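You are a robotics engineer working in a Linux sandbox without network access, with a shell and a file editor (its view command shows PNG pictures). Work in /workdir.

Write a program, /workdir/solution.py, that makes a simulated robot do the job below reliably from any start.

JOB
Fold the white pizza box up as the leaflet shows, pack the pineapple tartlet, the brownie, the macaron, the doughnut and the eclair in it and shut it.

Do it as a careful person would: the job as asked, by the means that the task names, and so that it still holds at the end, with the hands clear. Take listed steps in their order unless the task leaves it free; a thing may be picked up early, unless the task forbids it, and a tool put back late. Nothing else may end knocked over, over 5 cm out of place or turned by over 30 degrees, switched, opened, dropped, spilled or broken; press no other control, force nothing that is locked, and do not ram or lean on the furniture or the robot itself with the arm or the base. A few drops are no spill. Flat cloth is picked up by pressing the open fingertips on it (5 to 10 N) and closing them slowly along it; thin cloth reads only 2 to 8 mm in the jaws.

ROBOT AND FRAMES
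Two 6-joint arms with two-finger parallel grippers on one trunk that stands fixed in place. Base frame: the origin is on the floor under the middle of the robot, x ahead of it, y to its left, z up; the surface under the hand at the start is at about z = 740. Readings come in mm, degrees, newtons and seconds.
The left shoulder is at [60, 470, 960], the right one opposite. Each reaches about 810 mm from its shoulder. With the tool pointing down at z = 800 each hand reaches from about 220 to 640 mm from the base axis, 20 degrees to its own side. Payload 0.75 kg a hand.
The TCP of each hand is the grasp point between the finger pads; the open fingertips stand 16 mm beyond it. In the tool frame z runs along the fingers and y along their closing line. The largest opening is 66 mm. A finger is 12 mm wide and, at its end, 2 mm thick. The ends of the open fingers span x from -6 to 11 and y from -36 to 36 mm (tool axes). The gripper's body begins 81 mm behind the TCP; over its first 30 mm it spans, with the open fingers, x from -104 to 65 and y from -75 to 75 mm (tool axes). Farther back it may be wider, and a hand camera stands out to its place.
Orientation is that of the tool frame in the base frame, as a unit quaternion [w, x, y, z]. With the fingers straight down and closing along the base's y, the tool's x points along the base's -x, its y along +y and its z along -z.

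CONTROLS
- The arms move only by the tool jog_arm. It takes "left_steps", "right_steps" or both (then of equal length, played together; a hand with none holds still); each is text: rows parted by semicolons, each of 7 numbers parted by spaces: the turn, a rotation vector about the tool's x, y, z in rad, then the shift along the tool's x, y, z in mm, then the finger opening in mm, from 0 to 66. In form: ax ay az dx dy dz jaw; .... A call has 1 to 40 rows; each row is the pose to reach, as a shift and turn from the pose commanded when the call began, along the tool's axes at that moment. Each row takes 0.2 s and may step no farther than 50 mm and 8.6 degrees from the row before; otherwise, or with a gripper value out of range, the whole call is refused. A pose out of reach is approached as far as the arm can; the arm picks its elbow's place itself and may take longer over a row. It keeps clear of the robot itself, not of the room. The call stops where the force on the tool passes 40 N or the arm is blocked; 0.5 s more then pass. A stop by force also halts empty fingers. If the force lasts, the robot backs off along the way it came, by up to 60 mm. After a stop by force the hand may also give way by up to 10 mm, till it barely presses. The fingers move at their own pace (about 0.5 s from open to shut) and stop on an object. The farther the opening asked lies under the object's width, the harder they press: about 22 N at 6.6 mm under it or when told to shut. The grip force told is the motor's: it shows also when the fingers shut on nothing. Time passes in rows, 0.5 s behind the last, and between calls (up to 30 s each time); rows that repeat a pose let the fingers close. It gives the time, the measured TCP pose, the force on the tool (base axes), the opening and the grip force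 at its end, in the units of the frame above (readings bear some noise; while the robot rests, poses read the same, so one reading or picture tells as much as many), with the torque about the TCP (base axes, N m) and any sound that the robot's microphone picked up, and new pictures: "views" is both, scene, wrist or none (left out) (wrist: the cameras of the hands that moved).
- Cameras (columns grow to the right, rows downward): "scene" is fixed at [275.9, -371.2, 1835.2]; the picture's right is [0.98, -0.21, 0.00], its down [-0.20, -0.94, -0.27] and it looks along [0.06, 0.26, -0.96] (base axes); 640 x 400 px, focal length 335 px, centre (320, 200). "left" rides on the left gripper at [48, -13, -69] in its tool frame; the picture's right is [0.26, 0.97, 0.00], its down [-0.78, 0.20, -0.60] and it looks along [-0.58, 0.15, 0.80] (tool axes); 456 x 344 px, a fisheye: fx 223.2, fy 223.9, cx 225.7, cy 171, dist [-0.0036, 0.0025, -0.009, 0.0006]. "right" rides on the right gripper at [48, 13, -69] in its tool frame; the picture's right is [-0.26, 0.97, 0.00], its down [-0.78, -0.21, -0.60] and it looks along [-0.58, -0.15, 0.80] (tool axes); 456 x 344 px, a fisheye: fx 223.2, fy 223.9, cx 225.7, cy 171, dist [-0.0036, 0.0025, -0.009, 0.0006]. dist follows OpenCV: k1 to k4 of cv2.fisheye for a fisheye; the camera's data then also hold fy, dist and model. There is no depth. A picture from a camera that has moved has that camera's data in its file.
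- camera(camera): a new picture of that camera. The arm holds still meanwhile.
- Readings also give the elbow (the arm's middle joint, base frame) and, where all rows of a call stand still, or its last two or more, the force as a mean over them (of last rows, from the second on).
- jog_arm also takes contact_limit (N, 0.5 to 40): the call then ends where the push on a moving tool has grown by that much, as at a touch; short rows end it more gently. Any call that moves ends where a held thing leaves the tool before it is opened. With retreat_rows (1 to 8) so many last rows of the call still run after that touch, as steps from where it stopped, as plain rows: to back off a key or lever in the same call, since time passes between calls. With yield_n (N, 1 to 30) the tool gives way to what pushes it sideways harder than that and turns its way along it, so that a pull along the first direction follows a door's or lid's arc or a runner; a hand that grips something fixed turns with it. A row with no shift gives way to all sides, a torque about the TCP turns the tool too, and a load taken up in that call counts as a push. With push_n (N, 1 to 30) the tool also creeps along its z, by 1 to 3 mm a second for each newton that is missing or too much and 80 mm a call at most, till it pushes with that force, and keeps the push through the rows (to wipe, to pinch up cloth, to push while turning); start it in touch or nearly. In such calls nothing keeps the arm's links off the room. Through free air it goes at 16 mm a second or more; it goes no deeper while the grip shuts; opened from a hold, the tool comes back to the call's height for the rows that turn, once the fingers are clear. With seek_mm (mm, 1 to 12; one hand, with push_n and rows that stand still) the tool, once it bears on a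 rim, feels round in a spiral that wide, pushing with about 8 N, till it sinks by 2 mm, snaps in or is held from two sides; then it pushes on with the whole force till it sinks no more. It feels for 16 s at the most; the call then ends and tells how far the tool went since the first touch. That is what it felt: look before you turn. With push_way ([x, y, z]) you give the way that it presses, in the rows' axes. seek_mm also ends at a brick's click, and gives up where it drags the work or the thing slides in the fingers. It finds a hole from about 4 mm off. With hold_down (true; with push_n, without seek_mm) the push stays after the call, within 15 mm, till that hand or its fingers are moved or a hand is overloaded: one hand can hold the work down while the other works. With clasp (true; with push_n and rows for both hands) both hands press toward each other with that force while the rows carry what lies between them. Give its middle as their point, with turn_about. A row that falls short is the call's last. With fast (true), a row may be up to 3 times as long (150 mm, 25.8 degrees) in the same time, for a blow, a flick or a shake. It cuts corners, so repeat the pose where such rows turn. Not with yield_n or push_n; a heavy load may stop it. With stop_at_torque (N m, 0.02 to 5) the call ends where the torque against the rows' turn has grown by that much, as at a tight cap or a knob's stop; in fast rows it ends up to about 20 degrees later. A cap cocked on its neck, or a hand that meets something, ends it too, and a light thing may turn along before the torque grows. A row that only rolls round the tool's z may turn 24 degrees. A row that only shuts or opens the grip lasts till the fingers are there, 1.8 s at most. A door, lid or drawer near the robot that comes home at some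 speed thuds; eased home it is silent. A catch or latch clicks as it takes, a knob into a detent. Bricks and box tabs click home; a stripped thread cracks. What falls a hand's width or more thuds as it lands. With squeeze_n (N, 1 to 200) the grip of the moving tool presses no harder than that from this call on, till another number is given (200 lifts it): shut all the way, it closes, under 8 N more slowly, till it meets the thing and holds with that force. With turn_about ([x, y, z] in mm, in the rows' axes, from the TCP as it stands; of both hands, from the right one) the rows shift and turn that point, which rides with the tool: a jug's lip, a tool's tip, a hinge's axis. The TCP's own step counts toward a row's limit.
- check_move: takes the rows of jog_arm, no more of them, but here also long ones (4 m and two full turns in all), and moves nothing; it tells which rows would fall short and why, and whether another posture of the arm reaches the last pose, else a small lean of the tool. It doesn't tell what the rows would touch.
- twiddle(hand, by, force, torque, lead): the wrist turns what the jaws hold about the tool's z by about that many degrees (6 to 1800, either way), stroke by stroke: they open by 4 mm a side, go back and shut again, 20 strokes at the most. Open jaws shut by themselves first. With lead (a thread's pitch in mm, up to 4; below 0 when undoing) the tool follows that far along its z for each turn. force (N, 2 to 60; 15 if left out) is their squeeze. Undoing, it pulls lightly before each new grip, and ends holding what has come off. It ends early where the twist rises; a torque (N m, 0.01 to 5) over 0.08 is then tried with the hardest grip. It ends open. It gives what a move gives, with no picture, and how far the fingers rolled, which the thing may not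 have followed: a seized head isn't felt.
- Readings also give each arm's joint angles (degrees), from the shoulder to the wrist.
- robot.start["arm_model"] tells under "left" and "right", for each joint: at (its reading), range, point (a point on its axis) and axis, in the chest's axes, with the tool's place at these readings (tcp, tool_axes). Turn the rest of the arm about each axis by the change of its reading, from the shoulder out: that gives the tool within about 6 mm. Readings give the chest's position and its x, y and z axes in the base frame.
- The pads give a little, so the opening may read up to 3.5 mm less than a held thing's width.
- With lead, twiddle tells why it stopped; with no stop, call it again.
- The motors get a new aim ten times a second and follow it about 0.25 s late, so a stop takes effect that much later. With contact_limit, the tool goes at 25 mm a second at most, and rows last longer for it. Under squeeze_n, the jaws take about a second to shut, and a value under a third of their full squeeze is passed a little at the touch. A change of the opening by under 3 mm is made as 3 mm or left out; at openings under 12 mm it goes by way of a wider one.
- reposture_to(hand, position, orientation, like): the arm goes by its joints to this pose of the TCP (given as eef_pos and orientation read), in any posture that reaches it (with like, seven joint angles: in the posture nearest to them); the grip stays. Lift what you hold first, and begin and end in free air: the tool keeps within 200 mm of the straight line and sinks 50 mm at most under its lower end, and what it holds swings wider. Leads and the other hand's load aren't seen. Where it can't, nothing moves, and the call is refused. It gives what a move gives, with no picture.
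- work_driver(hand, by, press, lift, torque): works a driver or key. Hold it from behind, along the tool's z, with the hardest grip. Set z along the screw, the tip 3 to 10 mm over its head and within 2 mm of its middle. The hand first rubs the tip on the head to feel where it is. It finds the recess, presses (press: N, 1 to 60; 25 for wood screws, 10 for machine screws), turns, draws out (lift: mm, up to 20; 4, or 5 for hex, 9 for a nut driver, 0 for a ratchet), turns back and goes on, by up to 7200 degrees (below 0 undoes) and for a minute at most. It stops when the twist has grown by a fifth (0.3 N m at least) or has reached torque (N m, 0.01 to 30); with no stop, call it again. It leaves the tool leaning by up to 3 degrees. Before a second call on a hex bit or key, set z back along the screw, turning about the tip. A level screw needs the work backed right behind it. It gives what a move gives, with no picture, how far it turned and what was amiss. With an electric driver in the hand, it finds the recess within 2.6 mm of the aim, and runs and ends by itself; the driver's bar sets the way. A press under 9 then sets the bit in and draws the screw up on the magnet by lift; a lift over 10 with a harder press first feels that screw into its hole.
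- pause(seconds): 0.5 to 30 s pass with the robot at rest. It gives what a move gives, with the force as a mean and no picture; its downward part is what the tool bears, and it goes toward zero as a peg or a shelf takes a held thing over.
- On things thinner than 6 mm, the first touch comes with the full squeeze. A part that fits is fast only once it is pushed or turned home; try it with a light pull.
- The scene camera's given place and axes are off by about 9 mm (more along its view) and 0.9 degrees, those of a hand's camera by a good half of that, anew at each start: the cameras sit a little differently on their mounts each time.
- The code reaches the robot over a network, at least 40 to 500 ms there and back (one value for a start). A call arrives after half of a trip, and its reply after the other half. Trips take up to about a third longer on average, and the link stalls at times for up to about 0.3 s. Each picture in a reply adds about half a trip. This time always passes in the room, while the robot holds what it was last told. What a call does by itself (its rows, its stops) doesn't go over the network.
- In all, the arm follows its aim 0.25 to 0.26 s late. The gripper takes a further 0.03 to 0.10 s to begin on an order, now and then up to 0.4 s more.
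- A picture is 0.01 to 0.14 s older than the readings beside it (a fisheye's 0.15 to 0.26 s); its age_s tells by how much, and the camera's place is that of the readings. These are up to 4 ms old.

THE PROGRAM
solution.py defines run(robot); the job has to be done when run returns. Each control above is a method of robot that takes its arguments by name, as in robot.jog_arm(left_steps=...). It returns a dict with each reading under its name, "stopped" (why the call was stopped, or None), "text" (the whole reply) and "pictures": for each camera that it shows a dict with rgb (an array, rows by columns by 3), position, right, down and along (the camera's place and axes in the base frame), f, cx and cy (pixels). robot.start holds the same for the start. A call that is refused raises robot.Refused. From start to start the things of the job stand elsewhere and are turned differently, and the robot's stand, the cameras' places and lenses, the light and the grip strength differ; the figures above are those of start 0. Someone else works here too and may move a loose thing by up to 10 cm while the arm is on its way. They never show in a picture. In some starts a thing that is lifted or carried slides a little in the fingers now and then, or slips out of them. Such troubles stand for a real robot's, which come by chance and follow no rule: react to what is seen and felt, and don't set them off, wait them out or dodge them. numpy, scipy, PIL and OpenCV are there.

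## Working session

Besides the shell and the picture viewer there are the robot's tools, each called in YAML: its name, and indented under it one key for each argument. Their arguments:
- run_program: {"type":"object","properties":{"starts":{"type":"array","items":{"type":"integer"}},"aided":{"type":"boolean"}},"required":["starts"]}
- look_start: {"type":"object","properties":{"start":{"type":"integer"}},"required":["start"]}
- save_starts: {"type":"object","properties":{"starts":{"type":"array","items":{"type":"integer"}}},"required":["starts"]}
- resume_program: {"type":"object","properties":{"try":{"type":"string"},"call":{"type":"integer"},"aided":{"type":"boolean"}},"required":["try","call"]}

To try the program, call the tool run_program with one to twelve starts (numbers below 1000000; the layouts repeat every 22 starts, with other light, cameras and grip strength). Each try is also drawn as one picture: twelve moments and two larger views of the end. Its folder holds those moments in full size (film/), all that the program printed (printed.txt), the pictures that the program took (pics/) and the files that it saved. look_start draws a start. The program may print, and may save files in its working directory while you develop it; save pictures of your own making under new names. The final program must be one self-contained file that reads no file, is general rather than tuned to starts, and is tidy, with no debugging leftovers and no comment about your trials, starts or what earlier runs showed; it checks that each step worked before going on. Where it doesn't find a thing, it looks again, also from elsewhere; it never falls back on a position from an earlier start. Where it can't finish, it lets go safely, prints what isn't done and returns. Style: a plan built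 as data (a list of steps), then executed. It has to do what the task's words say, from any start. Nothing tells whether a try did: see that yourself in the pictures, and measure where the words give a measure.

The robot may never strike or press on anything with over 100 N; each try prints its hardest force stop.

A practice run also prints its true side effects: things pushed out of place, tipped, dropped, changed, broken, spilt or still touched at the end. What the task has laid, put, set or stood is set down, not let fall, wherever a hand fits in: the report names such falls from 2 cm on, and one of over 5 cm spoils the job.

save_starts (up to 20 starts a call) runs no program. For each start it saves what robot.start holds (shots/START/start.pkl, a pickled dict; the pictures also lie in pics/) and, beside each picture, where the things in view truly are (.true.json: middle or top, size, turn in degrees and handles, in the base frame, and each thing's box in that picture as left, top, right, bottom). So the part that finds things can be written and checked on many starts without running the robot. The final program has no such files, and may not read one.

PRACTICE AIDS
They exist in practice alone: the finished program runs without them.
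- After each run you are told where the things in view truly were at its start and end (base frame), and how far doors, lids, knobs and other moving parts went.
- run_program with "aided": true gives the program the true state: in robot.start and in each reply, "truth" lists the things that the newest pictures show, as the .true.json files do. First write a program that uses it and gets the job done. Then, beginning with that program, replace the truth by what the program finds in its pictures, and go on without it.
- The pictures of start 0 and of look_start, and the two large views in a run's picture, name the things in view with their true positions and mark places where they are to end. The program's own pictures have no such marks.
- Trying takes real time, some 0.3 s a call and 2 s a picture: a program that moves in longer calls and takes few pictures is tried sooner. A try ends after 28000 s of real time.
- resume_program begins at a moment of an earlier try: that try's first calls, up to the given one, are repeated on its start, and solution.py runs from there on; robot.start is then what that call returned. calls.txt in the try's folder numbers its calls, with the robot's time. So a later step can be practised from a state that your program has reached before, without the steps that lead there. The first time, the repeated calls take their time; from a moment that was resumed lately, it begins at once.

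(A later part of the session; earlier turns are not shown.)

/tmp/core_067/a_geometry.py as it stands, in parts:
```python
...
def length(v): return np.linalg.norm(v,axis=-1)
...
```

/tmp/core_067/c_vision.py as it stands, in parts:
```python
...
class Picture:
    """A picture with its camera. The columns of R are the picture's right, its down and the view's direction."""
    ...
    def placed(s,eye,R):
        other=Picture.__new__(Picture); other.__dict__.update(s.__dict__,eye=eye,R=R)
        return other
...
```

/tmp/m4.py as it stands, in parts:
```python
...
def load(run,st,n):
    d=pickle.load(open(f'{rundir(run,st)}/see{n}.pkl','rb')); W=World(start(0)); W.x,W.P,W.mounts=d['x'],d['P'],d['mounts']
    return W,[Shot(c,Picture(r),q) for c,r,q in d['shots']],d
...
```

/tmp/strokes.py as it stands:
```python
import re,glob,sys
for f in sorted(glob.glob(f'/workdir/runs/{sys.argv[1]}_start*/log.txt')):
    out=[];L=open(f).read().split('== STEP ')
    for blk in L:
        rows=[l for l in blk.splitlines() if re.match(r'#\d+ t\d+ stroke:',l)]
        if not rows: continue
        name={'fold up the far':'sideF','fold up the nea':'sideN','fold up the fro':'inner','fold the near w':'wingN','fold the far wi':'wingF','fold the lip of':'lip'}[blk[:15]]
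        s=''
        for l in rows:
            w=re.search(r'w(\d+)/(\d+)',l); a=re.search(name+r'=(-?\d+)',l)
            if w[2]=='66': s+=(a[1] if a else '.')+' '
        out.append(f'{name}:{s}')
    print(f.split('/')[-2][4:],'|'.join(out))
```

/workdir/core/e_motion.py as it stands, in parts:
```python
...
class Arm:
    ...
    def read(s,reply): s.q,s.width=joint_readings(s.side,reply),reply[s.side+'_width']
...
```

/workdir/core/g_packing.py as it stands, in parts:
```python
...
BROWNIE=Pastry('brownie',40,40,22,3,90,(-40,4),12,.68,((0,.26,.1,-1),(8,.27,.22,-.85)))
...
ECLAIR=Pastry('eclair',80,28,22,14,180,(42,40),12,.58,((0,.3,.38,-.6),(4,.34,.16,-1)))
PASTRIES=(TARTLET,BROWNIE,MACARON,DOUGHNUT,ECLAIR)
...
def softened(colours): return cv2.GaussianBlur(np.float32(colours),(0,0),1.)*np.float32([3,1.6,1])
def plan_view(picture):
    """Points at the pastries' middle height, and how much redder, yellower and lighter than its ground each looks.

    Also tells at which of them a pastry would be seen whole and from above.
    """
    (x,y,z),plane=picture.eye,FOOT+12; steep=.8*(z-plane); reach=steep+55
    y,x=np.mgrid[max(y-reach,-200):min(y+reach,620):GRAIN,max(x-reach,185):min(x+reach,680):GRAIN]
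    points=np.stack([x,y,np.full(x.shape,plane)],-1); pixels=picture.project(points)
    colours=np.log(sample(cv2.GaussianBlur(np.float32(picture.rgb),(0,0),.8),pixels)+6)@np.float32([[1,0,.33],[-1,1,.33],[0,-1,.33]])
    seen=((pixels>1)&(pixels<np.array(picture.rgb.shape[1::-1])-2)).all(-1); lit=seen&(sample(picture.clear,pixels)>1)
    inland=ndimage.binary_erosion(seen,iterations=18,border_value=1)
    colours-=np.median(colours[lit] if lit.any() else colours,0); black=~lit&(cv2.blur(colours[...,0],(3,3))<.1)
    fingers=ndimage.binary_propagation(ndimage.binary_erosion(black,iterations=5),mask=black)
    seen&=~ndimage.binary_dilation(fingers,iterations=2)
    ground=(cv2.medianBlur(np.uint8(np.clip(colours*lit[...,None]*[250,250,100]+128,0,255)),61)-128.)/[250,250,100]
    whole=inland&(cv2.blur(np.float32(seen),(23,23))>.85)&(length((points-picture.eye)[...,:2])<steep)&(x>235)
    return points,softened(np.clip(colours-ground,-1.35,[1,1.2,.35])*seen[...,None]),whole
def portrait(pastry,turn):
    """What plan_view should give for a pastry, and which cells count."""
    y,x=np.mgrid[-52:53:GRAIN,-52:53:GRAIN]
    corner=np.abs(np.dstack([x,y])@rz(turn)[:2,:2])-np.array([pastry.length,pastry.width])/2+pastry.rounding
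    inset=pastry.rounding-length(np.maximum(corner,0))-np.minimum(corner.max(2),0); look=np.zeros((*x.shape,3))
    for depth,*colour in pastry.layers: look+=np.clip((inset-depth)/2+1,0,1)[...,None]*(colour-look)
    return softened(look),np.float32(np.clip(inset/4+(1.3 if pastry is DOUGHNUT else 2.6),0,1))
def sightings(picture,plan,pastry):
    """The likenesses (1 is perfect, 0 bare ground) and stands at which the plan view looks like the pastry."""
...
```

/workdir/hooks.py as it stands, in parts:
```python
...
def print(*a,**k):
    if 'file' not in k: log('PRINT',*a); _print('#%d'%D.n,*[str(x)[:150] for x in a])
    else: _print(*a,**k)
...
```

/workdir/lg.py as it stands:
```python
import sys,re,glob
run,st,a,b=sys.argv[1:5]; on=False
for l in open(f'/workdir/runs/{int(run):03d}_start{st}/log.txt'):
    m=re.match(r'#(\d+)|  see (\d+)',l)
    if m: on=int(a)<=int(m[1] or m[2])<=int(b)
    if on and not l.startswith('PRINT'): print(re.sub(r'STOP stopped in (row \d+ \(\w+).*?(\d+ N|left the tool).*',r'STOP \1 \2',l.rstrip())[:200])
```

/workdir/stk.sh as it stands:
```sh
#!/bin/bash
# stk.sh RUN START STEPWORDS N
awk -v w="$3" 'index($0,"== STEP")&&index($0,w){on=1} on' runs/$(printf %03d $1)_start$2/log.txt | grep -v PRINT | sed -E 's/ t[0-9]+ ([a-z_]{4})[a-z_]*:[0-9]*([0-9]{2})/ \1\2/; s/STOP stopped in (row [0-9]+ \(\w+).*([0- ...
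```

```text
truly, at the start (base frame, mm): white pizza box middle [428.0, -79.0, 741.0], turned 163.0 degrees; pineapple tartlet middle [416.0, 412.0, 756.0], turned 165.0 degrees; white pizza box inside top [428.0, -80.0, 743.0], turned 163.0 degrees; brownie middle [514.0, 385.0, 755.0], turned 177.0 degrees; macaron middle [388.0, 336.0, 756.0], turned 165.0 degrees; doughnut middle [375.0, 257.0, 754.0], turned 165.0 degrees; eclair middle [479.0, 267.0, 755.0], turned 173.0 degrees; white pizza box right side middle [307.0, -41.0, 741.0], turned to 0.0 degrees (shut 90.0, open 0.0); white pizza box right front ear middle [346.0, 85.0, 741.0], turned to -0.0 degrees (shut 90.0, open 0.0); white pizza box front wall middle [467.0, 48.0, 741.0], turned to -0.0 degrees (shut 90.0, open 0.0); white pizza box wall top middle [476.0, 75.0, 741.0], turned to -0.0 degrees (shut 90.0, open 0.0); white pizza box inner wall middle [484.0, 102.0, 741.0], turned to 0.0 degrees (shut 90.0, open 0.0); baking tray middle [443.0, 324.0, 746.0], turned 165.0 degrees; white pizza box right back ear middle [268.0, -167.0, 741.0], turned to 0.0 degrees (shut 90.0, open 0.0); white pizza box back wall middle [389.0, -205.0, 741.0], turned to -0.0 degrees (shut 90.0, open 0.0); white pizza box left side middle [550.0, -116.0, 741.0], turned to 0.0 degrees (shut 90.0, open 0.0)
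truly, at the end (base frame, mm): white pizza box wall top middle [417.0, 116.0, 793.0], turned to 81.7 degrees (shut 90.0, open 0.0); white pizza box front wall middle [417.0, 119.0, 767.0], turned to 89.5 degrees (shut 90.0, open 0.0); white pizza box inner wall middle [417.0, 112.0, 768.0], turned to 97.5 degrees (shut 90.0, open 0.0); baking tray middle [443.0, 324.0, 746.0], turned 165.0 degrees; white pizza box back wall middle [416.0, -95.0, 767.0], turned to 89.7 degrees (shut 90.0, open 0.0); white pizza box lid middle [417.0, 7.0, 789.0], turned to 92.1 degrees (shut 90.0, open 0.0); white pizza box right side middle [316.0, 13.0, 767.0], turned to 90.9 degrees (shut 90.0, open 0.0); white pizza box left side middle [518.0, 11.0, 767.0], turned to 91.2 degrees (shut 90.0, open 0.0); leaflet middle [734.0, 263.0, 873.0], turned -77.0 degrees
truly, parts that move: white pizza box right side turns from 90 (shut) to 0 (open) degrees: 0 at the start, 0 to 158.9 on the way, 90.9 at the end; white pizza box right front ear turns from 90 (shut) to 0 (open) degrees: -0 at the start, -71.5 to 171.6 on the way, 89.6 at the end; white pizza box front wall turns from 90 (shut) to 0 (open) degrees: -0 at the start, -0.2 to 90.3 on the way, 89.5 at the end; white pizza box wall top turns from 90 (shut) to 0 (open) degrees: -0 at the start, -0 to 97.7 on the way, 81.7 at the end; white pizza box inner wall turns from 90 (shut) to 0 (open) degrees: 0 at the start, 0 to 99.6 on the way, 97.5 at the end; white pizza box right back ear turns from 90 (shut) to 0 (open) degrees: 0 at the start, -71.5 to 169.1 on the way, 89.6 at the end; white pizza box back wall turns from 90 (shut) to 0 (open) degrees: -0 at the start, -0.6 to 90.5 on the way, 89.7 at the end; white pizza box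 left side turns from 90 (shut) to 0 (open) degrees: 0 at the start, 0 to 160.6 on the way, 91.2 at the end
#108 Trouble with "fold up the near side wall": the wall springs back too far
#215 Trouble with "fold the near wing of the lid": stopped in row 4 (right hand): the force on the tool passed its limit at 40 N (the readings are from aft
#413 The box is folded, packed and shut.
end t956 cpu28 25 steps

start 36: the program ran to its end; ended at 826 s after 347 calls; force stops 0; side effects: none; picture: runs/078_start36/film.png
truly, at the start (base frame, mm): white pizza box middle [362.0, -108.0, 741.0], turned 179.0 degrees; pineapple tartlet middle [432.0, 231.0, 756.0], turned -4.0 degrees; white pizza box inside top [362.0, -110.0, 743.0], turned 179.0 degrees; brownie middle [330.0, 238.0, 755.0], turned 8.0 degrees; macaron middle [444.0, 312.0, 756.0], turned -4.0 degrees; doughnut middle [441.0, 391.0, 754.0], turned -4.0 degrees; eclair middle [341.0, 361.0, 755.0], turned 4.0 degrees; white pizza box right front ear middle [238.0, 28.0, 741.0], turned to -0.0 degrees (shut 90.0, open 0.0); white pizza box front wall middle [365.0, 24.0, 741.0], turned to -0.0 degrees (shut 90.0, open 0.0); white pizza box wall top middle [366.0, 53.0, 741.0], turned to -0.0 degrees (shut 90.0, open 0.0); white pizza box right side middle [235.0, -105.0, 741.0], turned to 0.0 degrees (shut 90.0, open 0.0); white pizza box inner wall middle [367.0, 82.0, 741.0], turned to 0.0 degrees (shut 90.0, open 0.0); baking tray middle [388.0, 312.0, 746.0], turned -4.0 degrees; white pizza box left front ear middle [492.0, 21.0, 741.0], turned to -0.0 degrees (shut 90.0, open 0.0); white pizza box left side middle [489.0, -111.0, 741.0], turned to 0.0 degrees (shut 90.0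, open 0.0); white pizza box right back ear middle [232.0, -236.0, 741.0], turned to 0.0 degrees (shut 90.0, open 0.0)
truly, at the end (base frame, mm): white pizza box wall top middle [415.0, 113.0, 793.0], turned to 81.4 degrees (shut 90.0, open 0.0); white pizza box front wall middle [415.0, 116.0, 767.0], turned to 89.5 degrees (shut 90.0, open 0.0); white pizza box inner wall middle [415.0, 109.0, 768.0], turned to 97.8 degrees (shut 90.0, open 0.0); baking tray middle [387.0, 312.0, 746.0], turned -4.0 degrees; white pizza box back wall middle [414.0, -97.0, 767.0], turned to 90.4 degrees (shut 90.0, open 0.0); white pizza box lid middle [415.0, 5.0, 789.0], turned to 91.4 degrees (shut 90.0, open 0.0); white pizza box right side middle [313.0, 10.0, 767.0], turned to 90.7 degrees (shut 90.0, open 0.0); white pizza box left side middle [516.0, 9.0, 767.0], turned to 91.1 degrees (shut 90.0, open 0.0); leaflet middle [710.0, 214.0, 873.0], turned -85.0 degrees
truly, parts that move: white pizza box right front ear turns from 90 (shut) to 0 (open) degrees: -0 at the start, -62.1 to 171 on the way, 89.6 at the end; white pizza box front wall turns from 90 (shut) to 0 (open) degrees: -0 at the start, -0.1 to 89.7 on the way, 89.5 at the end; white pizza box wall top turns from 90 (shut) to 0 (open) degrees: -0 at the start, -0 to 97.4 on the way, 81.4 at the end; white pizza box right side turns from 90 (shut) to 0 (open) degrees: 0 at the start, 0 to 156.1 on the way, 90.7 at the end; white pizza box inner wall turns from 90 (shut) to 0 (open) degrees: 0 at the start, 0 to 100 on the way, 97.8 at the end; white pizza box left front ear turns from 90 (shut) to 0 (open) degrees: -0 at the start, -73.5 to 169.3 on the way, 89.6 at the end; white pizza box left side turns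 from 90 (shut) to 0 (open) degrees: 0 at the start, 0 to 159.6 on the way, 91.1 at the end; white pizza box right back ear turns from 90 (shut) to 0 (open) degrees: 0 at the start, -62.1 to 171.2 on the way, 90 at the end
#347 The box is folded, packed and shut.
end t825 cpu23 25 steps

start 37: the program ran to its end; ended at 856 s after 365 calls; force stops 0; side effects: none; picture: runs/078_start37/film.png
truly, at the start (base frame, mm): white pizza box middle [451.0, -61.0, 741.0], turned 169.0 degrees; pineapple tartlet middle [485.0, 241.0, 756.0], turned 14.0 degrees; white pizza box inside top [451.0, -62.0, 743.0], turned 169.0 degrees; brownie middle [386.0, 216.0, 755.0], turned 26.0 degrees; macaron middle [471.0, 321.0, 756.0], turned 14.0 degrees; doughnut middle [443.0, 395.0, 754.0], turned 14.0 degrees; eclair middle [357.0, 335.0, 755.0], turned 22.0 degrees; white pizza box right side middle [326.0, -36.0, 741.0], turned to 0.0 degrees (shut 90.0, open 0.0); white pizza box right front ear middle [352.0, 94.0, 741.0], turned to -0.0 degrees (shut 90.0, open 0.0); white pizza box right back ear middle [301.0, -165.0, 741.0], turned to 0.0 degrees (shut 90.0, open 0.0); white pizza box front wall middle [477.0, 69.0, 741.0], turned to -0.0 degrees (shut 90.0, open 0.0); white pizza box wall top middle [482.0, 97.0, 741.0], turned to -0.0 degrees (shut 90.0, open 0.0); white pizza box inner wall middle [488.0, 125.0, 741.0], turned to 0.0 degrees (shut 90.0, open 0.0); white pizza box back wall middle [425.0, -190.0, 741.0], turned to -0.0 degrees (shut 90.0, open 0.0); baking tray middle [417.0, 304.0, 746.0], turned 14.0 degrees; white pizza box left side middle [576.0, -86.0, 741.0], turned to 0.0 degrees (shut 90.0, open 0.0)
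truly, at the end (base frame, mm): white pizza box inside top [411.0, 13.0, 743.0], turned -179.0 degrees; white pizza box wall top middle [410.0, 118.0, 793.0], turned to 81.6 degrees (shut 90.0, open 0.0); white pizza box front wall middle [410.0, 121.0, 767.0], turned to 89.5 degrees (shut 90.0, open 0.0); white pizza box inner wall middle [410.0, 114.0, 768.0], turned to 97.5 degrees (shut 90.0, open 0.0); baking tray middle [417.0, 304.0, 746.0], turned 14.0 degrees; white pizza box back wall middle [412.0, -92.0, 767.0], turned to 90.1 degrees (shut 90.0, open 0.0); white pizza box lid middle [411.0, 10.0, 789.0], turned to 91.8 degrees (shut 90.0, open 0.0); white pizza box right lid wing middle [316.0, 12.0, 769.0], turned to 94.1 degrees (shut 90.0, open 0.0); white pizza box right side middle [310.0, 14.0, 767.0], turned to 91.2 degrees (shut 90.0, open 0.0); white pizza box left side middle [512.0, 15.0, 767.0], turned to 91.2 degrees (shut 90.0, open 0.0); leaflet middle [734.0, 143.0, 873.0], turned -90.0 degrees
truly, parts that move: white pizza box right side turns from 90 (shut) to 0 (open) degrees: 0 at the start, 0 to 158.1 on the way, 91.2 at the end; white pizza box right front ear turns from 90 (shut) to 0 (open) degrees: -0 at the start, -68.9 to 171.3 on the way, 89.6 at the end; white pizza box right back ear turns from 90 (shut) to 0 (open) degrees: 0 at the start, -68.8 to 170.7 on the way, 89.8 at the end; white pizza box front wall turns from 90 (shut) to 0 (open) degrees: -0 at the start, -0.2 to 90.2 on the way, 89.5 at the end; white pizza box wall top turns from 90 (shut) to 0 (open) degrees: -0 at the start, -0 to 97.4 on the way, 81.6 at the end; white pizza box inner wall turns from 90 (shut) to 0 (open) degrees: 0 at the start, 0 to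 99.7 on the way, 97.5 at the end; white pizza box back wall turns from 90 (shut) to 0 (open) degrees: -0 at the start, -0 to 90.5 on the way, 90.1 at the end; white pizza box left side turns from 90 (shut) to 0 (open) degrees: 0 at the start, 0 to 159.4 on the way, 91.2 at the end
#365 The box is folded, packed and shut.
end t855 cpu29 25 steps

start 38: the program ran to its end; ended at 972 s after 363 calls; force stops 0; side effects: none; picture: runs/078_start38/film.png
truly, at the start (base frame, mm): white pizza box middle [394.0, -139.0, 741.0], turned -179.0 degrees; pineapple tartlet middle [532.0, 347.0, 756.0], turned 90.0 degrees; white pizza box inside top [394.0, -140.0, 743.0], turned -179.0 degrees; brownie middle [531.0, 245.0, 755.0], turned 102.0 degrees; macaron middle [451.0, 353.0, 756.0], turned 90.0 degrees; doughnut middle [372.0, 346.0, 754.0], turned 90.0 degrees; eclair middle [408.0, 247.0, 755.0], turned 98.0 degrees; white pizza box right front ear middle [264.0, -9.0, 741.0], turned to -0.0 degrees (shut 90.0, open 0.0); white pizza box wall top middle [390.0, 22.0, 741.0], turned to -0.0 degrees (shut 90.0, open 0.0); white pizza box front wall middle [391.0, -6.0, 741.0], turned to -0.0 degrees (shut 90.0, open 0.0); white pizza box inner wall middle [390.0, 51.0, 741.0], turned to 0.0 degrees (shut 90.0, open 0.0); white pizza box right side middle [266.0, -141.0, 741.0], turned to -0.0 degrees (shut 90.0, open 0.0); baking tray middle [453.0, 297.0, 746.0], turned 90.0 degrees; white pizza box left front ear middle [518.0, -4.0, 741.0], turned to -0.0 degrees (shut 90.0, open 0.0); white pizza box left side middle [521.0, -136.0, 741.0], turned to 0.0 degrees (shut 90.0, open 0.0); white pizza box right back ear middle [269.0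, -273.0, 741.0], turned to 0.0 degrees (shut 90.0, open 0.0)
truly, at the end (base frame, mm): white pizza box inside top [418.0, 11.0, 743.0], turned 180.0 degrees; white pizza box wall top middle [419.0, 116.0, 793.0], turned to 82.4 degrees (shut 90.0, open 0.0); white pizza box front wall middle [419.0, 120.0, 767.0], turned to 89.5 degrees (shut 90.0, open 0.0); white pizza box inner wall middle [419.0, 113.0, 768.0], turned to 96.8 degrees (shut 90.0, open 0.0); baking tray middle [453.0, 297.0, 746.0], turned 90.0 degrees; white pizza box back wall middle [418.0, -94.0, 767.0], turned to 89.4 degrees (shut 90.0, open 0.0); white pizza box lid middle [418.0, 7.0, 789.0], turned to 92.5 degrees (shut 90.0, open 0.0); white pizza box right lid wing middle [323.0, 11.0, 769.0], turned to 94.6 degrees (shut 90.0, open 0.0); white pizza box right side middle [317.0, 13.0, 767.0], turned to 91.3 degrees (shut 90.0, open 0.0); white pizza box left side middle [519.0, 12.0, 767.0], turned to 91.3 degrees (shut 90.0, open 0.0); leaflet middle [780.0, 78.0, 873.0], turned -71.0 degrees
truly, parts that move: white pizza box right front ear turns from 90 (shut) to 0 (open) degrees: -0 at the start, -68.3 to 171.3 on the way, 89.6 at the end; white pizza box wall top turns from 90 (shut) to 0 (open) degrees: -0 at the start, -0 to 97.7 on the way, 82.4 at the end; white pizza box front wall turns from 90 (shut) to 0 (open) degrees: -0 at the start, -0.2 to 89.9 on the way, 89.5 at the end; white pizza box inner wall turns from 90 (shut) to 0 (open) degrees: 0 at the start, 0 to 99.5 on the way, 96.8 at the end; white pizza box right side turns from 90 (shut) to 0 (open) degrees: -0 at the start, -0 to 158 on the way, 91.3 at the end; white pizza box left front ear turns from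 90 (shut) to 0 (open) degrees: -0 at the start, -76.2 to 171.5 on the way, 89.6 at the end; white pizza box left side turns from 90 (shut) to 0 (open) degrees: 0 at the start, 0 to 160.4 on the way, 91.3 at the end; white pizza box right back ear turns from 90 (shut) to 0 (open) degrees: 0 at the start, -68.3 to 171.6 on the way, 89.6 at the end
#363 The box is folded, packed and shut.
end t970 cpu26 25 steps

start 39: the program ran to its end; ended at 833 s after 345 calls; force stops 0; side effects: none; picture: runs/078_start39/film.png
truly, at the start (base frame, mm): white pizza box middle [406.0, -76.0, 741.0], turned -177.0 degrees; pineapple tartlet middle [446.0, 247.0, 756.0], turned -40.0 degrees; white pizza box inside top [406.0, -78.0, 743.0], turned -177.0 degrees; brownie middle [367.0, 312.0, 755.0], turned -28.0 degrees; macaron middle [502.0, 305.0, 756.0], turned -40.0 degrees; doughnut middle [547.0, 371.0, 754.0], turned -40.0 degrees; eclair middle [447.0, 405.0, 755.0], turned -32.0 degrees; white pizza box front wall middle [400.0, 56.0, 741.0], turned to -0.0 degrees (shut 90.0, open 0.0); white pizza box right side middle [279.0, -82.0, 741.0], turned to 0.0 degrees (shut 90.0, open 0.0); white pizza box right front ear middle [273.0, 50.0, 741.0], turned to -0.0 degrees (shut 90.0, open 0.0); white pizza box wall top middle [399.0, 85.0, 741.0], turned to -0.0 degrees (shut 90.0, open 0.0); white pizza box inner wall middle [398.0, 113.0, 741.0], turned to 0.0 degrees (shut 90.0, open 0.0); baking tray middle [457.0, 339.0, 746.0], turned -40.0 degrees; white pizza box left side middle [533.0, -70.0, 741.0], turned to 0.0 degrees (shut 90.0, open 0.0); white pizza box left front ear middle [527.0, 62.0, 741.0], turned to -0.0 degrees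 (shut 90.0, open 0.0); white pizza box back wall middle [412.0, -208.0, 741.0], turned to -0.0 degrees (shut 90.0, open 0.0)
truly, at the end (base frame, mm): white pizza box inside top [410.0, 7.0, 743.0], turned 179.0 degrees; white pizza box wall top middle [412.0, 112.0, 793.0], turned to 82.8 degrees (shut 90.0, open 0.0); white pizza box front wall middle [412.0, 116.0, 767.0], turned to 89.5 degrees (shut 90.0, open 0.0); white pizza box inner wall middle [412.0, 108.0, 768.0], turned to 96.3 degrees (shut 90.0, open 0.0); baking tray middle [457.0, 339.0, 746.0], turned -40.0 degrees; white pizza box back wall middle [409.0, -98.0, 767.0], turned to 90.4 degrees (shut 90.0, open 0.0); white pizza box lid middle [410.0, 4.0, 790.0], turned to 91.1 degrees (shut 90.0, open 0.0); white pizza box right lid wing middle [315.0, 9.0, 770.0], turned to 94.4 degrees (shut 90.0, open 0.0); white pizza box right side middle [309.0, 10.0, 767.0], turned to 91.3 degrees (shut 90.0, open 0.0); white pizza box left side middle [512.0, 7.0, 767.0], turned to 90.4 degrees (shut 90.0, open 0.0); leaflet middle [778.0, 174.0, 873.0], turned -83.0 degrees
truly, parts that move: white pizza box front wall turns from 90 (shut) to 0 (open) degrees: -0 at the start, -0.2 to 89.7 on the way, 89.5 at the end; white pizza box right side turns from 90 (shut) to 0 (open) degrees: 0 at the start, 0 to 159.5 on the way, 91.3 at the end; white pizza box right front ear turns from 90 (shut) to 0 (open) degrees: -0 at the start, -73.5 to 171.6 on the way, 89.6 at the end; white pizza box wall top turns from 90 (shut) to 0 (open) degrees: -0 at the start, -0 to 97.4 on the way, 82.8 at the end; white pizza box inner wall turns from 90 (shut) to 0 (open) degrees: 0 at the start, 0 to 99.4 on the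 way, 96.3 at the end; white pizza box left side turns from 90 (shut) to 0 (open) degrees: 0 at the start, 0 to 158.8 on the way, 90.4 at the end; white pizza box left front ear turns from 90 (shut) to 0 (open) degrees: -0 at the start, -70.5 to 168.1 on the way, 89.6 at the end; white pizza box back wall turns from 90 (shut) to 0 (open) degrees: -0 at the start, -0.1 to 90.5 on the way, 90.4 at the end
#345 The box is folded, packed and shut.
end t832 cpu23 25 steps

start 40: the program ran to its end; ended at 844 s after 319 calls; force stops 0; side effects: none; picture: runs/078_start40/film.png
truly, at the start (base frame, mm): white pizza box middle [470.0, -120.0, 741.0], turned -173.0 degrees; pineapple tartlet middle [376.0, 251.0, 756.0], turned -103.0 degrees; white pizza box inside top [470.0, -121.0, 743.0], turned -173.0 degrees; brownie middle [398.0, 350.0, 755.0], turned -91.0 degrees; macaron middle [453.0, 227.0, 756.0], turned -103.0 degrees; doughnut middle [532.0, 217.0, 754.0], turned -103.0 degrees; eclair middle [518.0, 321.0, 755.0], turned -95.0 degrees; white pizza box right front ear middle [329.0, -3.0, 741.0], turned to -0.0 degrees (shut 90.0, open 0.0); white pizza box right side middle [344.0, -134.0, 741.0], turned to 0.0 degrees (shut 90.0, open 0.0); white pizza box front wall middle [455.0, 12.0, 741.0], turned to -0.0 degrees (shut 90.0, open 0.0); white pizza box wall top middle [451.0, 40.0, 741.0], turned to -0.0 degrees (shut 90.0, open 0.0); white pizza box inner wall middle [448.0, 68.0, 741.0], turned to 0.0 degrees (shut 90.0, open 0.0); white pizza box right back ear middle [359.0, -265.0, 741.0], turned to 0.0 degrees (shut 90.0, open 0.0); white pizza box left front ear middle [581.0, 26.0, 741.0], turned to -0.0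 degrees (shut 90.0, open 0.0); baking tray middle [463.0, 282.0, 746.0], turned -103.0 degrees; white pizza box back wall middle [485.0, -251.0, 741.0], turned to -0.0 degrees (shut 90.0, open 0.0)
truly, at the end (base frame, mm): white pizza box wall top middle [416.0, 116.0, 793.0], turned to 81.2 degrees (shut 90.0, open 0.0); white pizza box front wall middle [416.0, 119.0, 767.0], turned to 89.5 degrees (shut 90.0, open 0.0); white pizza box inner wall middle [416.0, 112.0, 768.0], turned to 97.9 degrees (shut 90.0, open 0.0); baking tray middle [463.0, 282.0, 746.0], turned -103.0 degrees; white pizza box back wall middle [416.0, -94.0, 767.0], turned to 90.3 degrees (shut 90.0, open 0.0); white pizza box lid middle [416.0, 8.0, 789.0], turned to 91.5 degrees (shut 90.0, open 0.0); white pizza box right side middle [315.0, 12.0, 767.0], turned to 91.2 degrees (shut 90.0, open 0.0); white pizza box left side middle [518.0, 12.0, 767.0], turned to 89.9 degrees (shut 90.0, open 0.0); leaflet middle [760.0, 185.0, 873.0], turned -89.0 degrees
truly, parts that move: white pizza box right front ear turns from 90 (shut) to 0 (open) degrees: -0 at the start, -71.2 to 172 on the way, 89.6 at the end; white pizza box right side turns from 90 (shut) to 0 (open) degrees: 0 at the start, 0 to 158.8 on the way, 91.2 at the end; white pizza box front wall turns from 90 (shut) to 0 (open) degrees: -0 at the start, -0.1 to 90.5 on the way, 89.5 at the end; white pizza box wall top turns from 90 (shut) to 0 (open) degrees: -0 at the start, -0 to 96.8 on the way, 81.2 at the end; white pizza box inner wall turns from 90 (shut) to 0 (open) degrees: 0 at the start, -0.2 to 99.8 on the way, 97.9 at the end; white pizza box right back ear turns from 90 (shut) to 0 (open) degrees: 0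 at the start, -71.1 to 168.6 on the way, 90.3 at the end; white pizza box left front ear turns from 90 (shut) to 0 (open) degrees: -0 at the start, -57.5 to 170.4 on the way, 89.6 at the end; white pizza box back wall turns from 90 (shut) to 0 (open) degrees: -0 at the start, -0 to 90.5 on the way, 90.3 at the end
#319 The box is folded, packed and shut.
end t842 cpu24 25 steps
```

```bash
cd /workdir; rm -rf /tmp/core_078; cp -r core /tmp/core_078
python /tmp/strokes.py 078; echo; python lg.py 78 25 255 290 | cut -c1-150
```

```text
start25 sideF:13 32 |sideN:15 30 |inner:5 |wingN:14 32 |wingF:14 31 |lip:16 34 
start26 sideF:. 14 28 |sideN:. 29 |inner:5 |wingN:14 32 |wingF:. . . 13 29 |lip:14 32 
start28 sideF:13 32 |sideN:14 30 |inner:6 |wingN:14 32 |wingF:. 15 30 |lip:16 34 
start32 sideF:13 31 |sideN:. 13 28 |inner:5 |wingN:14 30 |wingF:. 14 30 |lip:13 32 
start33 sideF:14 33 |sideN:15 30 |inner:4 |wingN:13 31 |wingF:14 30 |lip:16 34 
start34 sideF:12 30 |sideN:13 29 |inner:5 |wingN:14 31 |wingF:. 13 28 |lip:16 34 
start35 sideF:13 31 |sideN:14 31 |inner:5 |wingN:|wingN:14 32 |wingF:. 12 29 |lip:16 35 
start36 sideF:14 32 |sideN:15 29 |inner:3 |wingN:13 31 |wingF:. 14 31 |lip:14 32 
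start37 sideF:13 30 |sideN:14 29 |inner:5 |wingN:14 30 |wingF:14 30 |lip:14 34 
start38 sideF:. 15 32 |sideN:. 14 30 |inner:5 |wingN:14 31 |wingF:. . 12 30 |lip:14 32 
start39 sideF:13 32 |sideN:14 30 |inner:5 |wingN:16 33 |wingF:15 32 |lip:16 37 
start40 sideF:14 34 |sideN:14 30 |inner:-0 |wingN:14 32 |wingF:15 31 |lip:16 36 

#256 t596 pick_up:1841 |l -28,242,90 off 0,0,1 w59/58 F -2,-1,-7
#257 t600 find_pastries:1783 |l -24,178,259 off -2,0,-1 w65/66 F -11,9,-6
  glance 258 find_pastries:1784 (pin 0.43) | bro 0.92 e-3,-3 1d | (ecl 0.54)
#259 t603 pick_up:1829 |l -28,240,84 off 1,-1,2 w59/58 F 11,-6,-3
  glance 260 confirm:1757 (pin 0.36) | bro 0.87 e-2,-2 1d | (ecl 0.62)
#261 t605 pick_up:1833 |l -27,241,39 off 1,-1,0 w59/58 F 3,-2,5
  glance 262 confirm:1757 ecl 0.61 e19,-127 -4d
#263 t607 pick_up:1841 |l -27,242,89 off 1,0,-1 w59/58 F -2,0,-8
#264 t610 find_pastries:1783 |l -37,378,260 off -2,0,0 w65/66 F 0,-2,-7
  glance 265 find_pastries:1784 (pin 0.39) | bro 0.88 e-3,-4 0d | mac 0.92 e-3,-3 | dou 0.51 e-6,-4 | ecl 0.94 e-3,-4 0d
#266 t614 pick_up:1829 |l -29,241,83 off 1,1,1 w59/58 F 3,0,6
  glance 267 confirm:1757 (pin 0.36) | bro 0.86 e-2,-2 1d | (ecl 0.62)
#268 t616 pick_up:1833 |l -27,243,41 off 2,0,2 w59/58 F 3,-1,4
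  glance 269 confirm:1757 ecl 0.61 e20,-126 7d
#270 t617 pick_up:1841 |l -28,245,90 off 0,2,0 w59/58 F -2,1,-8
#271 t620 find_pastries:1783 |l -31,280,262 off -2,2,2 w65/66 F -1,0,-8
  glance 272 find_pastries:1784 (pin 0.46) | bro 0.93 e-4,-4 2d | mac 0.95 e-4,-2 | (ecl 0.59)
#273 t624 pick_up:1829 |l -30,241,81 off 0,1,0 w59/58 F 2,0,5
  glance 274 confirm:1757 (pin 0.36) | bro 0.86 e-2,-1 1d | (ecl 0.62)
#275 t626 pick_up:1833 |l -28,244,39 off 0,1,0 w59/58 F 2,-2,4
  glance 276 confirm:1757 ecl 0.61 e19,-126 2d
#277 t627 pick_up:1841 |l -29,244,90 off 0,1,0 w59/58 F -2,0,-8
#278 t629 let_go:1102 |l -35,252,143 off -1,-1,-1 w59/59 F -1,0,-8
#279 t631 let_go:1102 |r 8,-285,184 off -2,-1,-1 w66/66 F -1,0,-8
#280 t632 park:1077 |l -40,216,135 off 0,1,0 w66/66 F -10,6,-1
#281 t634 park:1077 |r 12,-280,135 off 0,-2,0 w66/66 F 4,0,5
  see 284 l+r+s 366 0.75 m257 [419.8  11.   -3.5] err [-0.2  2.   0.5] inner=91~2(94) 0.1s
== FAILED pack the brownie
== STEP pack the brownie at call 284
#285 t637 find_pastries:1783 |l -21,178,259 off 0,0,-1 w66/66 F -11,11,-6
  glance 286 find_pastries:1784 (pin 0.43) | bro 0.93 e-3,-3 0d | (ecl 0.55)
#287 t640 pick_up:1829 |l -26,241,84 off 1,-1,3 w57/58 F 12,-6,-4
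  glance 288 confirm:1757 (pin 0.36) | bro 0.87 e-2,-2 1d | (ecl 0.62)
#289 t642 pick_up:1833 |l -27,241,40 off 0,-1,1 w57/58 F 3,-1,4
  glance 290 confirm:1757 ecl 0.61 e20,-127 3d
```

```bash
cd /workdir; python lg.py 78 25 290 312 | grep -E "glance|STEP" | cut -c1-150; python lg.py 78 25 225 255 | grep -E "glance|STEP" | cut -c1-150;  cat plab.py | head -40
```

```text
  glance 293 find_pastries:1784 (pin 0.40) | bro 0.88 e-4,-4 1d | mac 0.95 e-4,-3 | dou 0.59 e-7,-4 | ecl 0.94 e-3,-4 0d
  glance 295 confirm:1757 (pin 0.36) | bro 0.86 e-2,-2 1d | (ecl 0.62)
  glance 297 confirm:1757 bro 0.74 e-2,0 4d | (ecl 0.61)
  glance 304 confirm:1757 bro 0.80 e-3,0 -5d in | (ecl 0.62)
== STEP pack the macaron at call 304
  glance 306 confirm:1757 (bro 0.64) | mac 0.90 e-3,-4
  glance 308 confirm:1757 mac 0.82 e-2,-5
== STEP find the pastries at call 230
  glance 233 find_pastries:1784 pin 0.80 e-4,-2 | bro 0.87 e-4,-4 0d | mac 0.94 e-4,-3 | dou 0.62 e-6,-4 | ecl 0.94 e-3,-4 -0d
== STEP pack the pineapple tartlet at call 233
  glance 235 confirm:1757 pin 0.78 e-3,-2
  glance 237 confirm:1757 pin 0.67 e-3,-3
  glance 244 confirm:1757 pin 0.79 e-3,0 in
== STEP pack the brownie at call 244
  glance 246 confirm:1757 (pin 0.36) | bro 0.86 e-2,-2 2d | (ecl 0.63)
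  glance 248 confirm:1757 ecl 0.60 e19,-127 -1d
  glance 251 find_pastries:1784 (pin 0.44) | bro 0.93 e-3,-4 1d | mac 0.92 e-3,-2 | (ecl 0.59)
  glance 253 confirm:1757 (pin 0.37) | bro 0.87 e-2,-2 1d | (ecl 0.62)
  glance 255 confirm:1757 ecl 0.61 e19,-126 -2d
from lab import *
def world_of(d):
    W=World(start(0)); W.x,W.P,W.mounts=d['x'],d['P'],d['mounts']; return W
def shot_of(W,f):
    data=json.load(open(f)); data['rgb']=png(f[:-4]+'png'); p=Picture(data); eye,M=W.mounts['left']; R=p.R@M.T
    return Shot('left',p,inverse('left',p.eye-R@eye,R))
def dataset():
    out=[]
    for st,nums in ((0,((342,348),(350,357),(359,365),(367,374),(376,382))),(19,((318,324),(326,333),(335,341),(343,350),(352,358))),(8,None)):
        d=rundir(61,st); calls=[int(l.split()[-1]) for l in open(d+'/log.txt') if 'STEP pack' in l or 'STEP shut' in l][:6]
        S=[pickle.load(open(f'{d}/st{c}.pkl','rb')) for c in calls]
        if not nums:
            fs=sorted(glob.glob(d+'/pics/*_left.json')); k=[i for i,f in enumerate(fs) if json.load(open(f))['position'][1]>230 and 880<json.load(open(f))['position'][2]<915 and i>30][:5]
            nums=[[int(os.path.basename(fs[j])[:3]) for j in (i,i+1)] for i in k]
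        T0=truth(st)
        for k,pair in enumerate(nums):
            for j,n in enumerate(pair):
                s=S[k+1]; W=world_of(s); T={}
                for i,p in enumerate(PASTRIES):
                    t=s['things'][p.name] if i<k+j else T0[p.name]; T[p]=(np.array(t['centre'][:2])+s['gauge'][:2],t['yaw']+90)
                out.append((f'{st}/{n}',W.view(shot_of(W,f'{d}/pics/{n}_left.json')),T,W))
    return out
```

```bash
cd /workdir; cat lab.py | head -30; cat > /tmp/g1.py <<'E'
import sys; sys.path.insert(0,'/workdir')
from lab import *
def pic_of(d): return Picture(d['raw']).placed(d['eye'],d['R'])
ims=[]
for n in (248,297,246):
    d=pickle.load(open(f'/workdir/runs/078_start25/gl{n}.pkl','rb')); p=pic_of(d); plan=plan_view(p)
    print(n,p.eye.round(),{k:v[0].round() for k,v in d['known'].items()})
    for pa in (BROWNIE,ECLAIR):
        print('  ',pa.name,[(round(float(l),2),s.foot[:2].round().tolist()) for l,s in sightings(p,plan,pa)])
    pts,col,whole=plan; v=np.uint8(np.clip(col/[3,1.6,1]*[200,200,80]+128,0,255)); v[~whole]=v[~whole]*.75
    v=cv2.resize(v,(344,344),interpolation=cv2.INTER_NEAREST); ims.append(np.hstack([p.rgb,v]))
cv2.imwrite('/workdir/v/a.png',np.vstack(ims[:2])[...,::-1])
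E
python /tmp/g1.py
```

```text
"""Offline helpers on top of the core modules."""
import sys,json,pickle,glob,os,time
os.environ.setdefault('OMP_NUM_THREADS','1'); os.environ.setdefault('OPENBLAS_NUM_THREADS','1')
from PIL import Image
for _f in sorted(glob.glob('/workdir/core/*.py')): exec(compile(open(_f).read(),_f,'exec'),globals())
np.set_printoptions(precision=1,suppress=True,linewidth=170)
def start(i): return pickle.load(open(f'/workdir/shots/{i%22}/start.pkl','rb'))
def truth(i):
    return {t['name'].replace('white pizza ',''):t for c in ['scene','left','right'] for t in json.load(open(f'/workdir/shots/{i%22}/pics/000_{c}.true.json'))['things']}
def true_pose(i): t=truth(i)['box']; return np.array([*t['centre'][:2],t['yaw']%360-180])
def sheet(ims,cols,out='/workdir/v/a.png',scale=1.0):
    ims=[cv2.resize(i,None,fx=scale,fy=scale,interpolation=cv2.INTER_CUBIC if scale>1 else cv2.INTER_AREA) if scale!=1 else i for i in ims]
    h=max(i.shape[0] for i in ims); w=max(i.shape[1] for i in ims)
    W=np.zeros((h*((len(ims)+cols-1)//cols),w*cols,3),np.uint8)
    for k,i in enumerate(ims): W[h*(k//cols):h*(k//cols)+i.shape[0],w*(k%cols):w*(k%cols)+i.shape[1]]=i
    Image.fromarray(W).save(out)
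def rundir(n,s='*'): return glob.glob(f'/workdir/runs/{int(n):03d}_start{s}')[0]
def png(path): return np.array(Image.open(path).convert('RGB'))
def label(im,text): im=im.copy(); cv2.putText(im,text,(4,16),0,.55,(255,255,0),2); return im
def draw(picture,pose,angles,col=(255,0,0),im=None,scale=1):
    im=cv2.resize(picture.rgb,None,fx=scale,fy=scale,interpolation=cv2.INTER_CUBIC) if im is None else im
    for o in outlines(pose,angles):
        for a,b in zip(o,np.roll(o,-1,0)):
            P=np.linspace(a,b,max(2,int(length(a-b)/4))); P=P[(P-picture.eye)@picture.R[:,2]>5]
            for x,y in (picture.project(P)+.5)*scale-.5:
                if 0<=x<im.shape[1]-1 and 0<=y<im.shape[0]-1: im[int(round(y)),int(round(x))]=col
    return im
248 [364. 311. 855.] {'eclair': array([388., 373., 744.]), 'macaron': array([499., 352., 744.]), 'doughnut': array([474., 427., 744.]), 'brownie': array([408., 255., 744.]), 'pineapple tartlet': array([374., -39., 744.])}
   brownie []
   eclair [(0.6, [409.0, 251.0])]
297 [364. 312. 856.] {'macaron': array([499., 352., 744.]), 'eclair': array([387., 373., 744.]), 'doughnut': array([474., 427., 744.]), 'brownie': array([408., 255., 744.]), 'pineapple tartlet': array([373., -39., 744.])}
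   brownie [(0.74, [408.0, 256.0])]
   eclair [(0.61, [409.0, 251.0])]
246 [365. 311. 899.] {'eclair': array([388., 373., 744.]), 'macaron': array([499., 352., 744.]), 'brownie': array([407., 252., 744.]), 'doughnut': array([474., 427., 744.]), 'pineapple tartlet': array([374., -39., 744.])}
   brownie [(0.86, [408.0, 255.0])]
   eclair [(0.63, [406.0, 247.0])]
```

View /workdir/v/a.png

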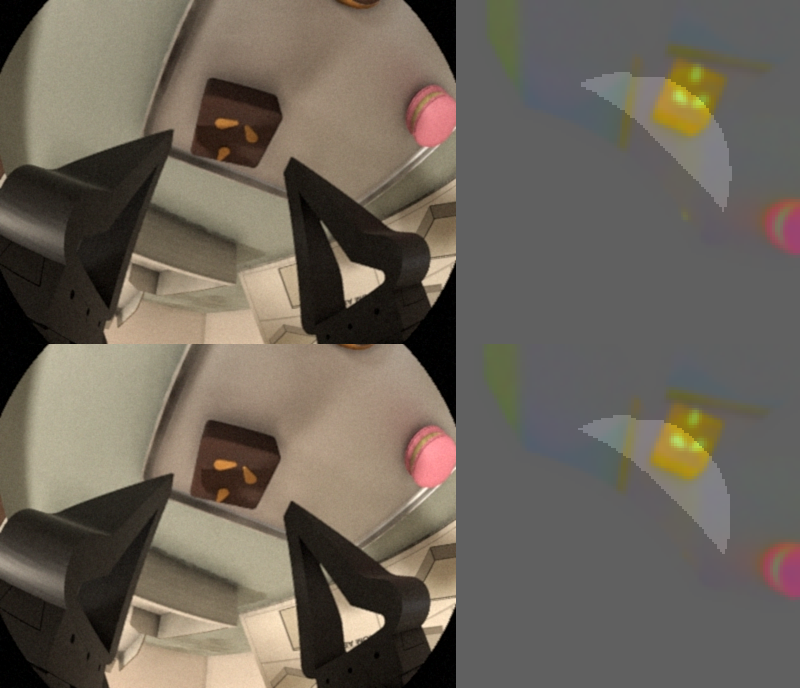

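```bash
cd /workdir; cat > /tmp/g2.py <<'E'
import sys; sys.path.insert(0,'/workdir')
from lab import *
import inspect
src=open('/workdir/core/g_packing.py').read(); variant=sys.argv[1]
a=src.index('def plan_view'); b=src.index('def portrait'); exec(src[a:b].replace('steep=.8*(z-plane)','steep='+variant))
BY={p.name:p for p in PASTRIES}; res=[]
for f in sorted(glob.glob('/workdir/runs/078_start*/gl*.pkl')+glob.glob('/workdir/runs/066_start*/gl*.pkl')):
    d=pickle.load(open(f,'rb')); p=Picture(d['raw']).placed(d['eye'],d['R']); plan=plan_view(p)
    res.append(dict(f=f,eye=p.eye,known=d['known'],things=d['things'],gauge=d['gauge'],where=d['where'],s={pa.name:[(float(l),s.foot,s.turn) for l,s in sightings(p,plan,pa)] for pa in PASTRIES}))
pickle.dump(res,open(sys.argv[2],'wb'))
E
(time python /tmp/g2.py '.8*(z-plane)' /tmp/gA.pkl) 2>&1 | grep real & python /tmp/g2.py '.72*(z-plane)+30' /tmp/gB.pkl; wait
cat > /tmp/g3.py <<'E'
import sys; sys.path.insert(0,'/workdir')
from lab import *
for fn in sys.argv[1:]:
    res=pickle.load(open(fn,'rb')); wrong=[]; missed=[]; low={}; nseen=0
    for r in res:
        known={k:v[0] for k,v in r['known'].items()}; opts=[]; seen={}
        packed={k for k,v in known.items() if v[1]<120}
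        for pa in PASTRIES:
            for l,foot,turn in r['s'][pa.name]:
                e=pa.name in known and length(foot-known[pa.name])<16
                if l+.2*e>pa.least and (e or pa.name not in packed): opts.append((l+.1*e,pa.name,foot,l))
        for _,n,foot,l in sorted(opts,key=lambda o:-o[0]):
            if n not in seen and all(length(foot-o[0])>32 for o in seen.values()): seen[n]=(foot,l)
        tag=r['f'].split('runs/')[1][:-4]; nseen+=len(seen)
        for n,(foot,l) in seen.items():
            T=np.array(r['things'][n]['centre'][:2])+r['gauge'][:2] if n in r['things'] else known[n][:2] if n in known else None
            if T is None or length(foot[:2]-T)>10: wrong.append((tag,n[:3],round(l,2),None if T is None else round(length(foot[:2]-T))))
        if r['eye'][2]<925 and known:
            n=min(known,key=lambda k:abs(length(known[k][:2]-r['eye'][:2])-65)+1000*(k not in r['things']))
            close=[k for k in known if length(known[k][:2]-r['eye'][:2])<95]
            if close and not any(k in seen for k in close): missed.append((tag,[k[:3] for k in close]))
    print(fn,len(res),'seen',nseen,'\n wrong',wrong,'\n missed',missed)
E
python /tmp/g3.py /tmp/gA.pkl /tmp/gB.pkl
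```

```text
real	2m41.581s
/tmp/gA.pkl 492 seen 789 
 wrong [('066_start17/gl251', 'ecl', 0.63, 106), ('078_start25/gl248', 'ecl', 0.6, 128), ('078_start25/gl255', 'ecl', 0.61, 127), ('078_start25/gl262', 'ecl', 0.61, 128), ('078_start25/gl269', 'ecl', 0.61, 128), ('078_start25/gl276', 'ecl', 0.61, 128), ('078_start25/gl290', 'ecl', 0.61, 128), ('078_start34/gl262', 'ecl', 0.58, 126)] 
 missed [('066_start0/gl285', ['pin']), ('066_start17/gl289', ['ecl']), ('066_start19/gl320', ['dou']), ('078_start25/gl328', ['ecl']), ('078_start38/gl280', ['mac', 'pin'])]
/tmp/gB.pkl 492 seen 872 
 wrong [('078_start25/gl248', 'bro', 0.72, 13), ('078_start25/gl255', 'bro', 0.73, 11), ('078_start25/gl262', 'bro', 0.74, 13), ('078_start25/gl269', 'bro', 0.74, 13), ('078_start25/gl276', 'bro', 0.73, 13), ('078_start25/gl290', 'bro', 0.73, 13), ('078_start25/gl297', 'bro', 0.74, 12), ('078_start25/gl308', 'ecl', 0.73, 11)] 
 missed [('066_start0/gl285', ['pin']), ('066_start17/gl289', ['ecl']), ('066_start19/gl320', ['dou']), ('078_start25/gl328', ['ecl']), ('078_start38/gl280', ['mac', 'pin'])]
```

```bash
cd /workdir; ./stk.sh 78 32 "near side" 32 | tail -14 | cut -c1-140; echo; ./stk.sh 78 35 "near side" 27 | tail -12 | cut -c1-140; echo; python lg.py 78 35 211 216 | cut -c1-150
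```

```text
#67 stro74 |r -98,-62,4 off -6,-2,0 w46/55 F -18,-3,12 P408,-85,-2 sideN=64
#68 stro79 |r -94,-59,41 off 0,1,1 w66/66 F 7,9,-6 sideN=28
  see 69 r 62 0.82 m49 [411.7 -84.5  -2.2] err [ 3.7  0.5 -0.2] 0.1s
#70 push08 |r -76,-58,31 off -2,2,2 w46/45 F -9,-6,8 P413,-84,0 sideN=126
#71 fold25 |r -78,-63,26 off -2,-3,-5 w46/45 F -3,2,7 sideN=128
#72 fold25 |r -79,-66,21 off -4,-6,-8 w46/45 F -4,1,8 sideN=132
#73 fold25 |r -77,-66,19 off -4,-6,-8 w46/45 F -12,-6,13 sideN=139 frontEarN=-9 backEarN=-9
#74 fold25 |r -75,-66,17 off -5,-6,-6 w46/45 F -12,-7,19 sideN=143 frontEarN=-17 backEarN=-17
#75 fold25 |r -75,-66,17 off -6,-6,-5 w46/45 F -11,-6,21 sideN=145 frontEarN=-22 backEarN=-22
#76 fold25 |r -74,-66,16 off -6,-6,-5 w46/45 F -13,-6,23 sideN=147 frontEarN=-28 backEarN=-28
#77 fold25 |r -74,-66,16 off -6,-6,-4 w46/45 F -11,-5,25 frontEarN=-32 backEarN=-32
#78 fold32 |r -96,-62,79 off 0,-2,0 w66/66 F 0,-1,-9 sideN=72 frontEarN=-12 backEarN=-14
  see 80 l+r 117 0.83 m84 [416.3 -82.1   0.2] err [3.3 1.9 0.2] frontEarN=-8~9(-12) backEarN=-8~9(-14) 0.1s
#81 rele65 |l 1,82,6 off 2,1,2 w0/0 F -1,0,-6

#86 stro66 |r -92,-61,4 off 0,-1,1 w66/64 F 2,3,21
#87 stro68 |r -92,-61,3 off 0,-1,1 w62/59 F -13,-9,22
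#88 stro73 |r -92,-61,4 off 1,-1,1 w59/60 F -13,-6,21 sideN=6
#89 stro74 |r -93,-61,4 off 0,-1,1 w55/58 F -13,-3,16 sideN=38
#90 stro79 |r -91,-58,32 off 3,2,4 w66/66 F 8,7,-5 sideN=14
  see 91 r 72 0.79 m56 [413.6 -87.8  -0.4] err [ 0.6 -2.8  0.6] 0.1s
#92 stro66 |r -92,-61,4 off 0,-1,1 w63/63 F 4,3,22
#93 stro68 |r -92,-61,4 off 0,-1,1 w57/58 F -10,-8,21
#94 stro73 |r -92,-61,4 off 0,-1,1 w57/56 F -13,-6,19 P414,-85,-1 sideN=21
#95 stro74 |r -97,-61,4 off -5,-1,0 w48/56 F -19,-6,15 sideN=68
#96 stro79 |r -92,-59,42 off 1,1,1 w66/66 F 7,8,-5 P414,-85,0 sideN=31
  see 97 r 71 0.81 m56 [414.5 -86.9  -0.4] err [ 0.5 -1.9 -0.4] 0.1s

#211 t481 hold:1088 |l -2,-123,4 off -2,2,0 w0/0 F 3,-2,22 P416,12,0
#212 t489 approach:1244 |r -90,-234,29 off -1,1,1 w66/66 F 1,2,4
  see 213 r 37 0.83 m30 [415.6  10.2   0. ] err [-0.4 -1.8  0. ] top=86~2(81) inner=91~2(98) 0.0s
#214 t492 stroke:1266 |r -93,-237,3 off -5,-2,1 w58/57 F -4,1,27
#215 t494 stroke:1268 |r -92,-236,4 off -4,-1,1 w56/52 F 1,3,2 P417,12,0 STOP row 4 (right 40 N
#216 t496 release:1065 |l 0,-126,13 off 1,-2,9 w0/0 F 0,2,-5
```

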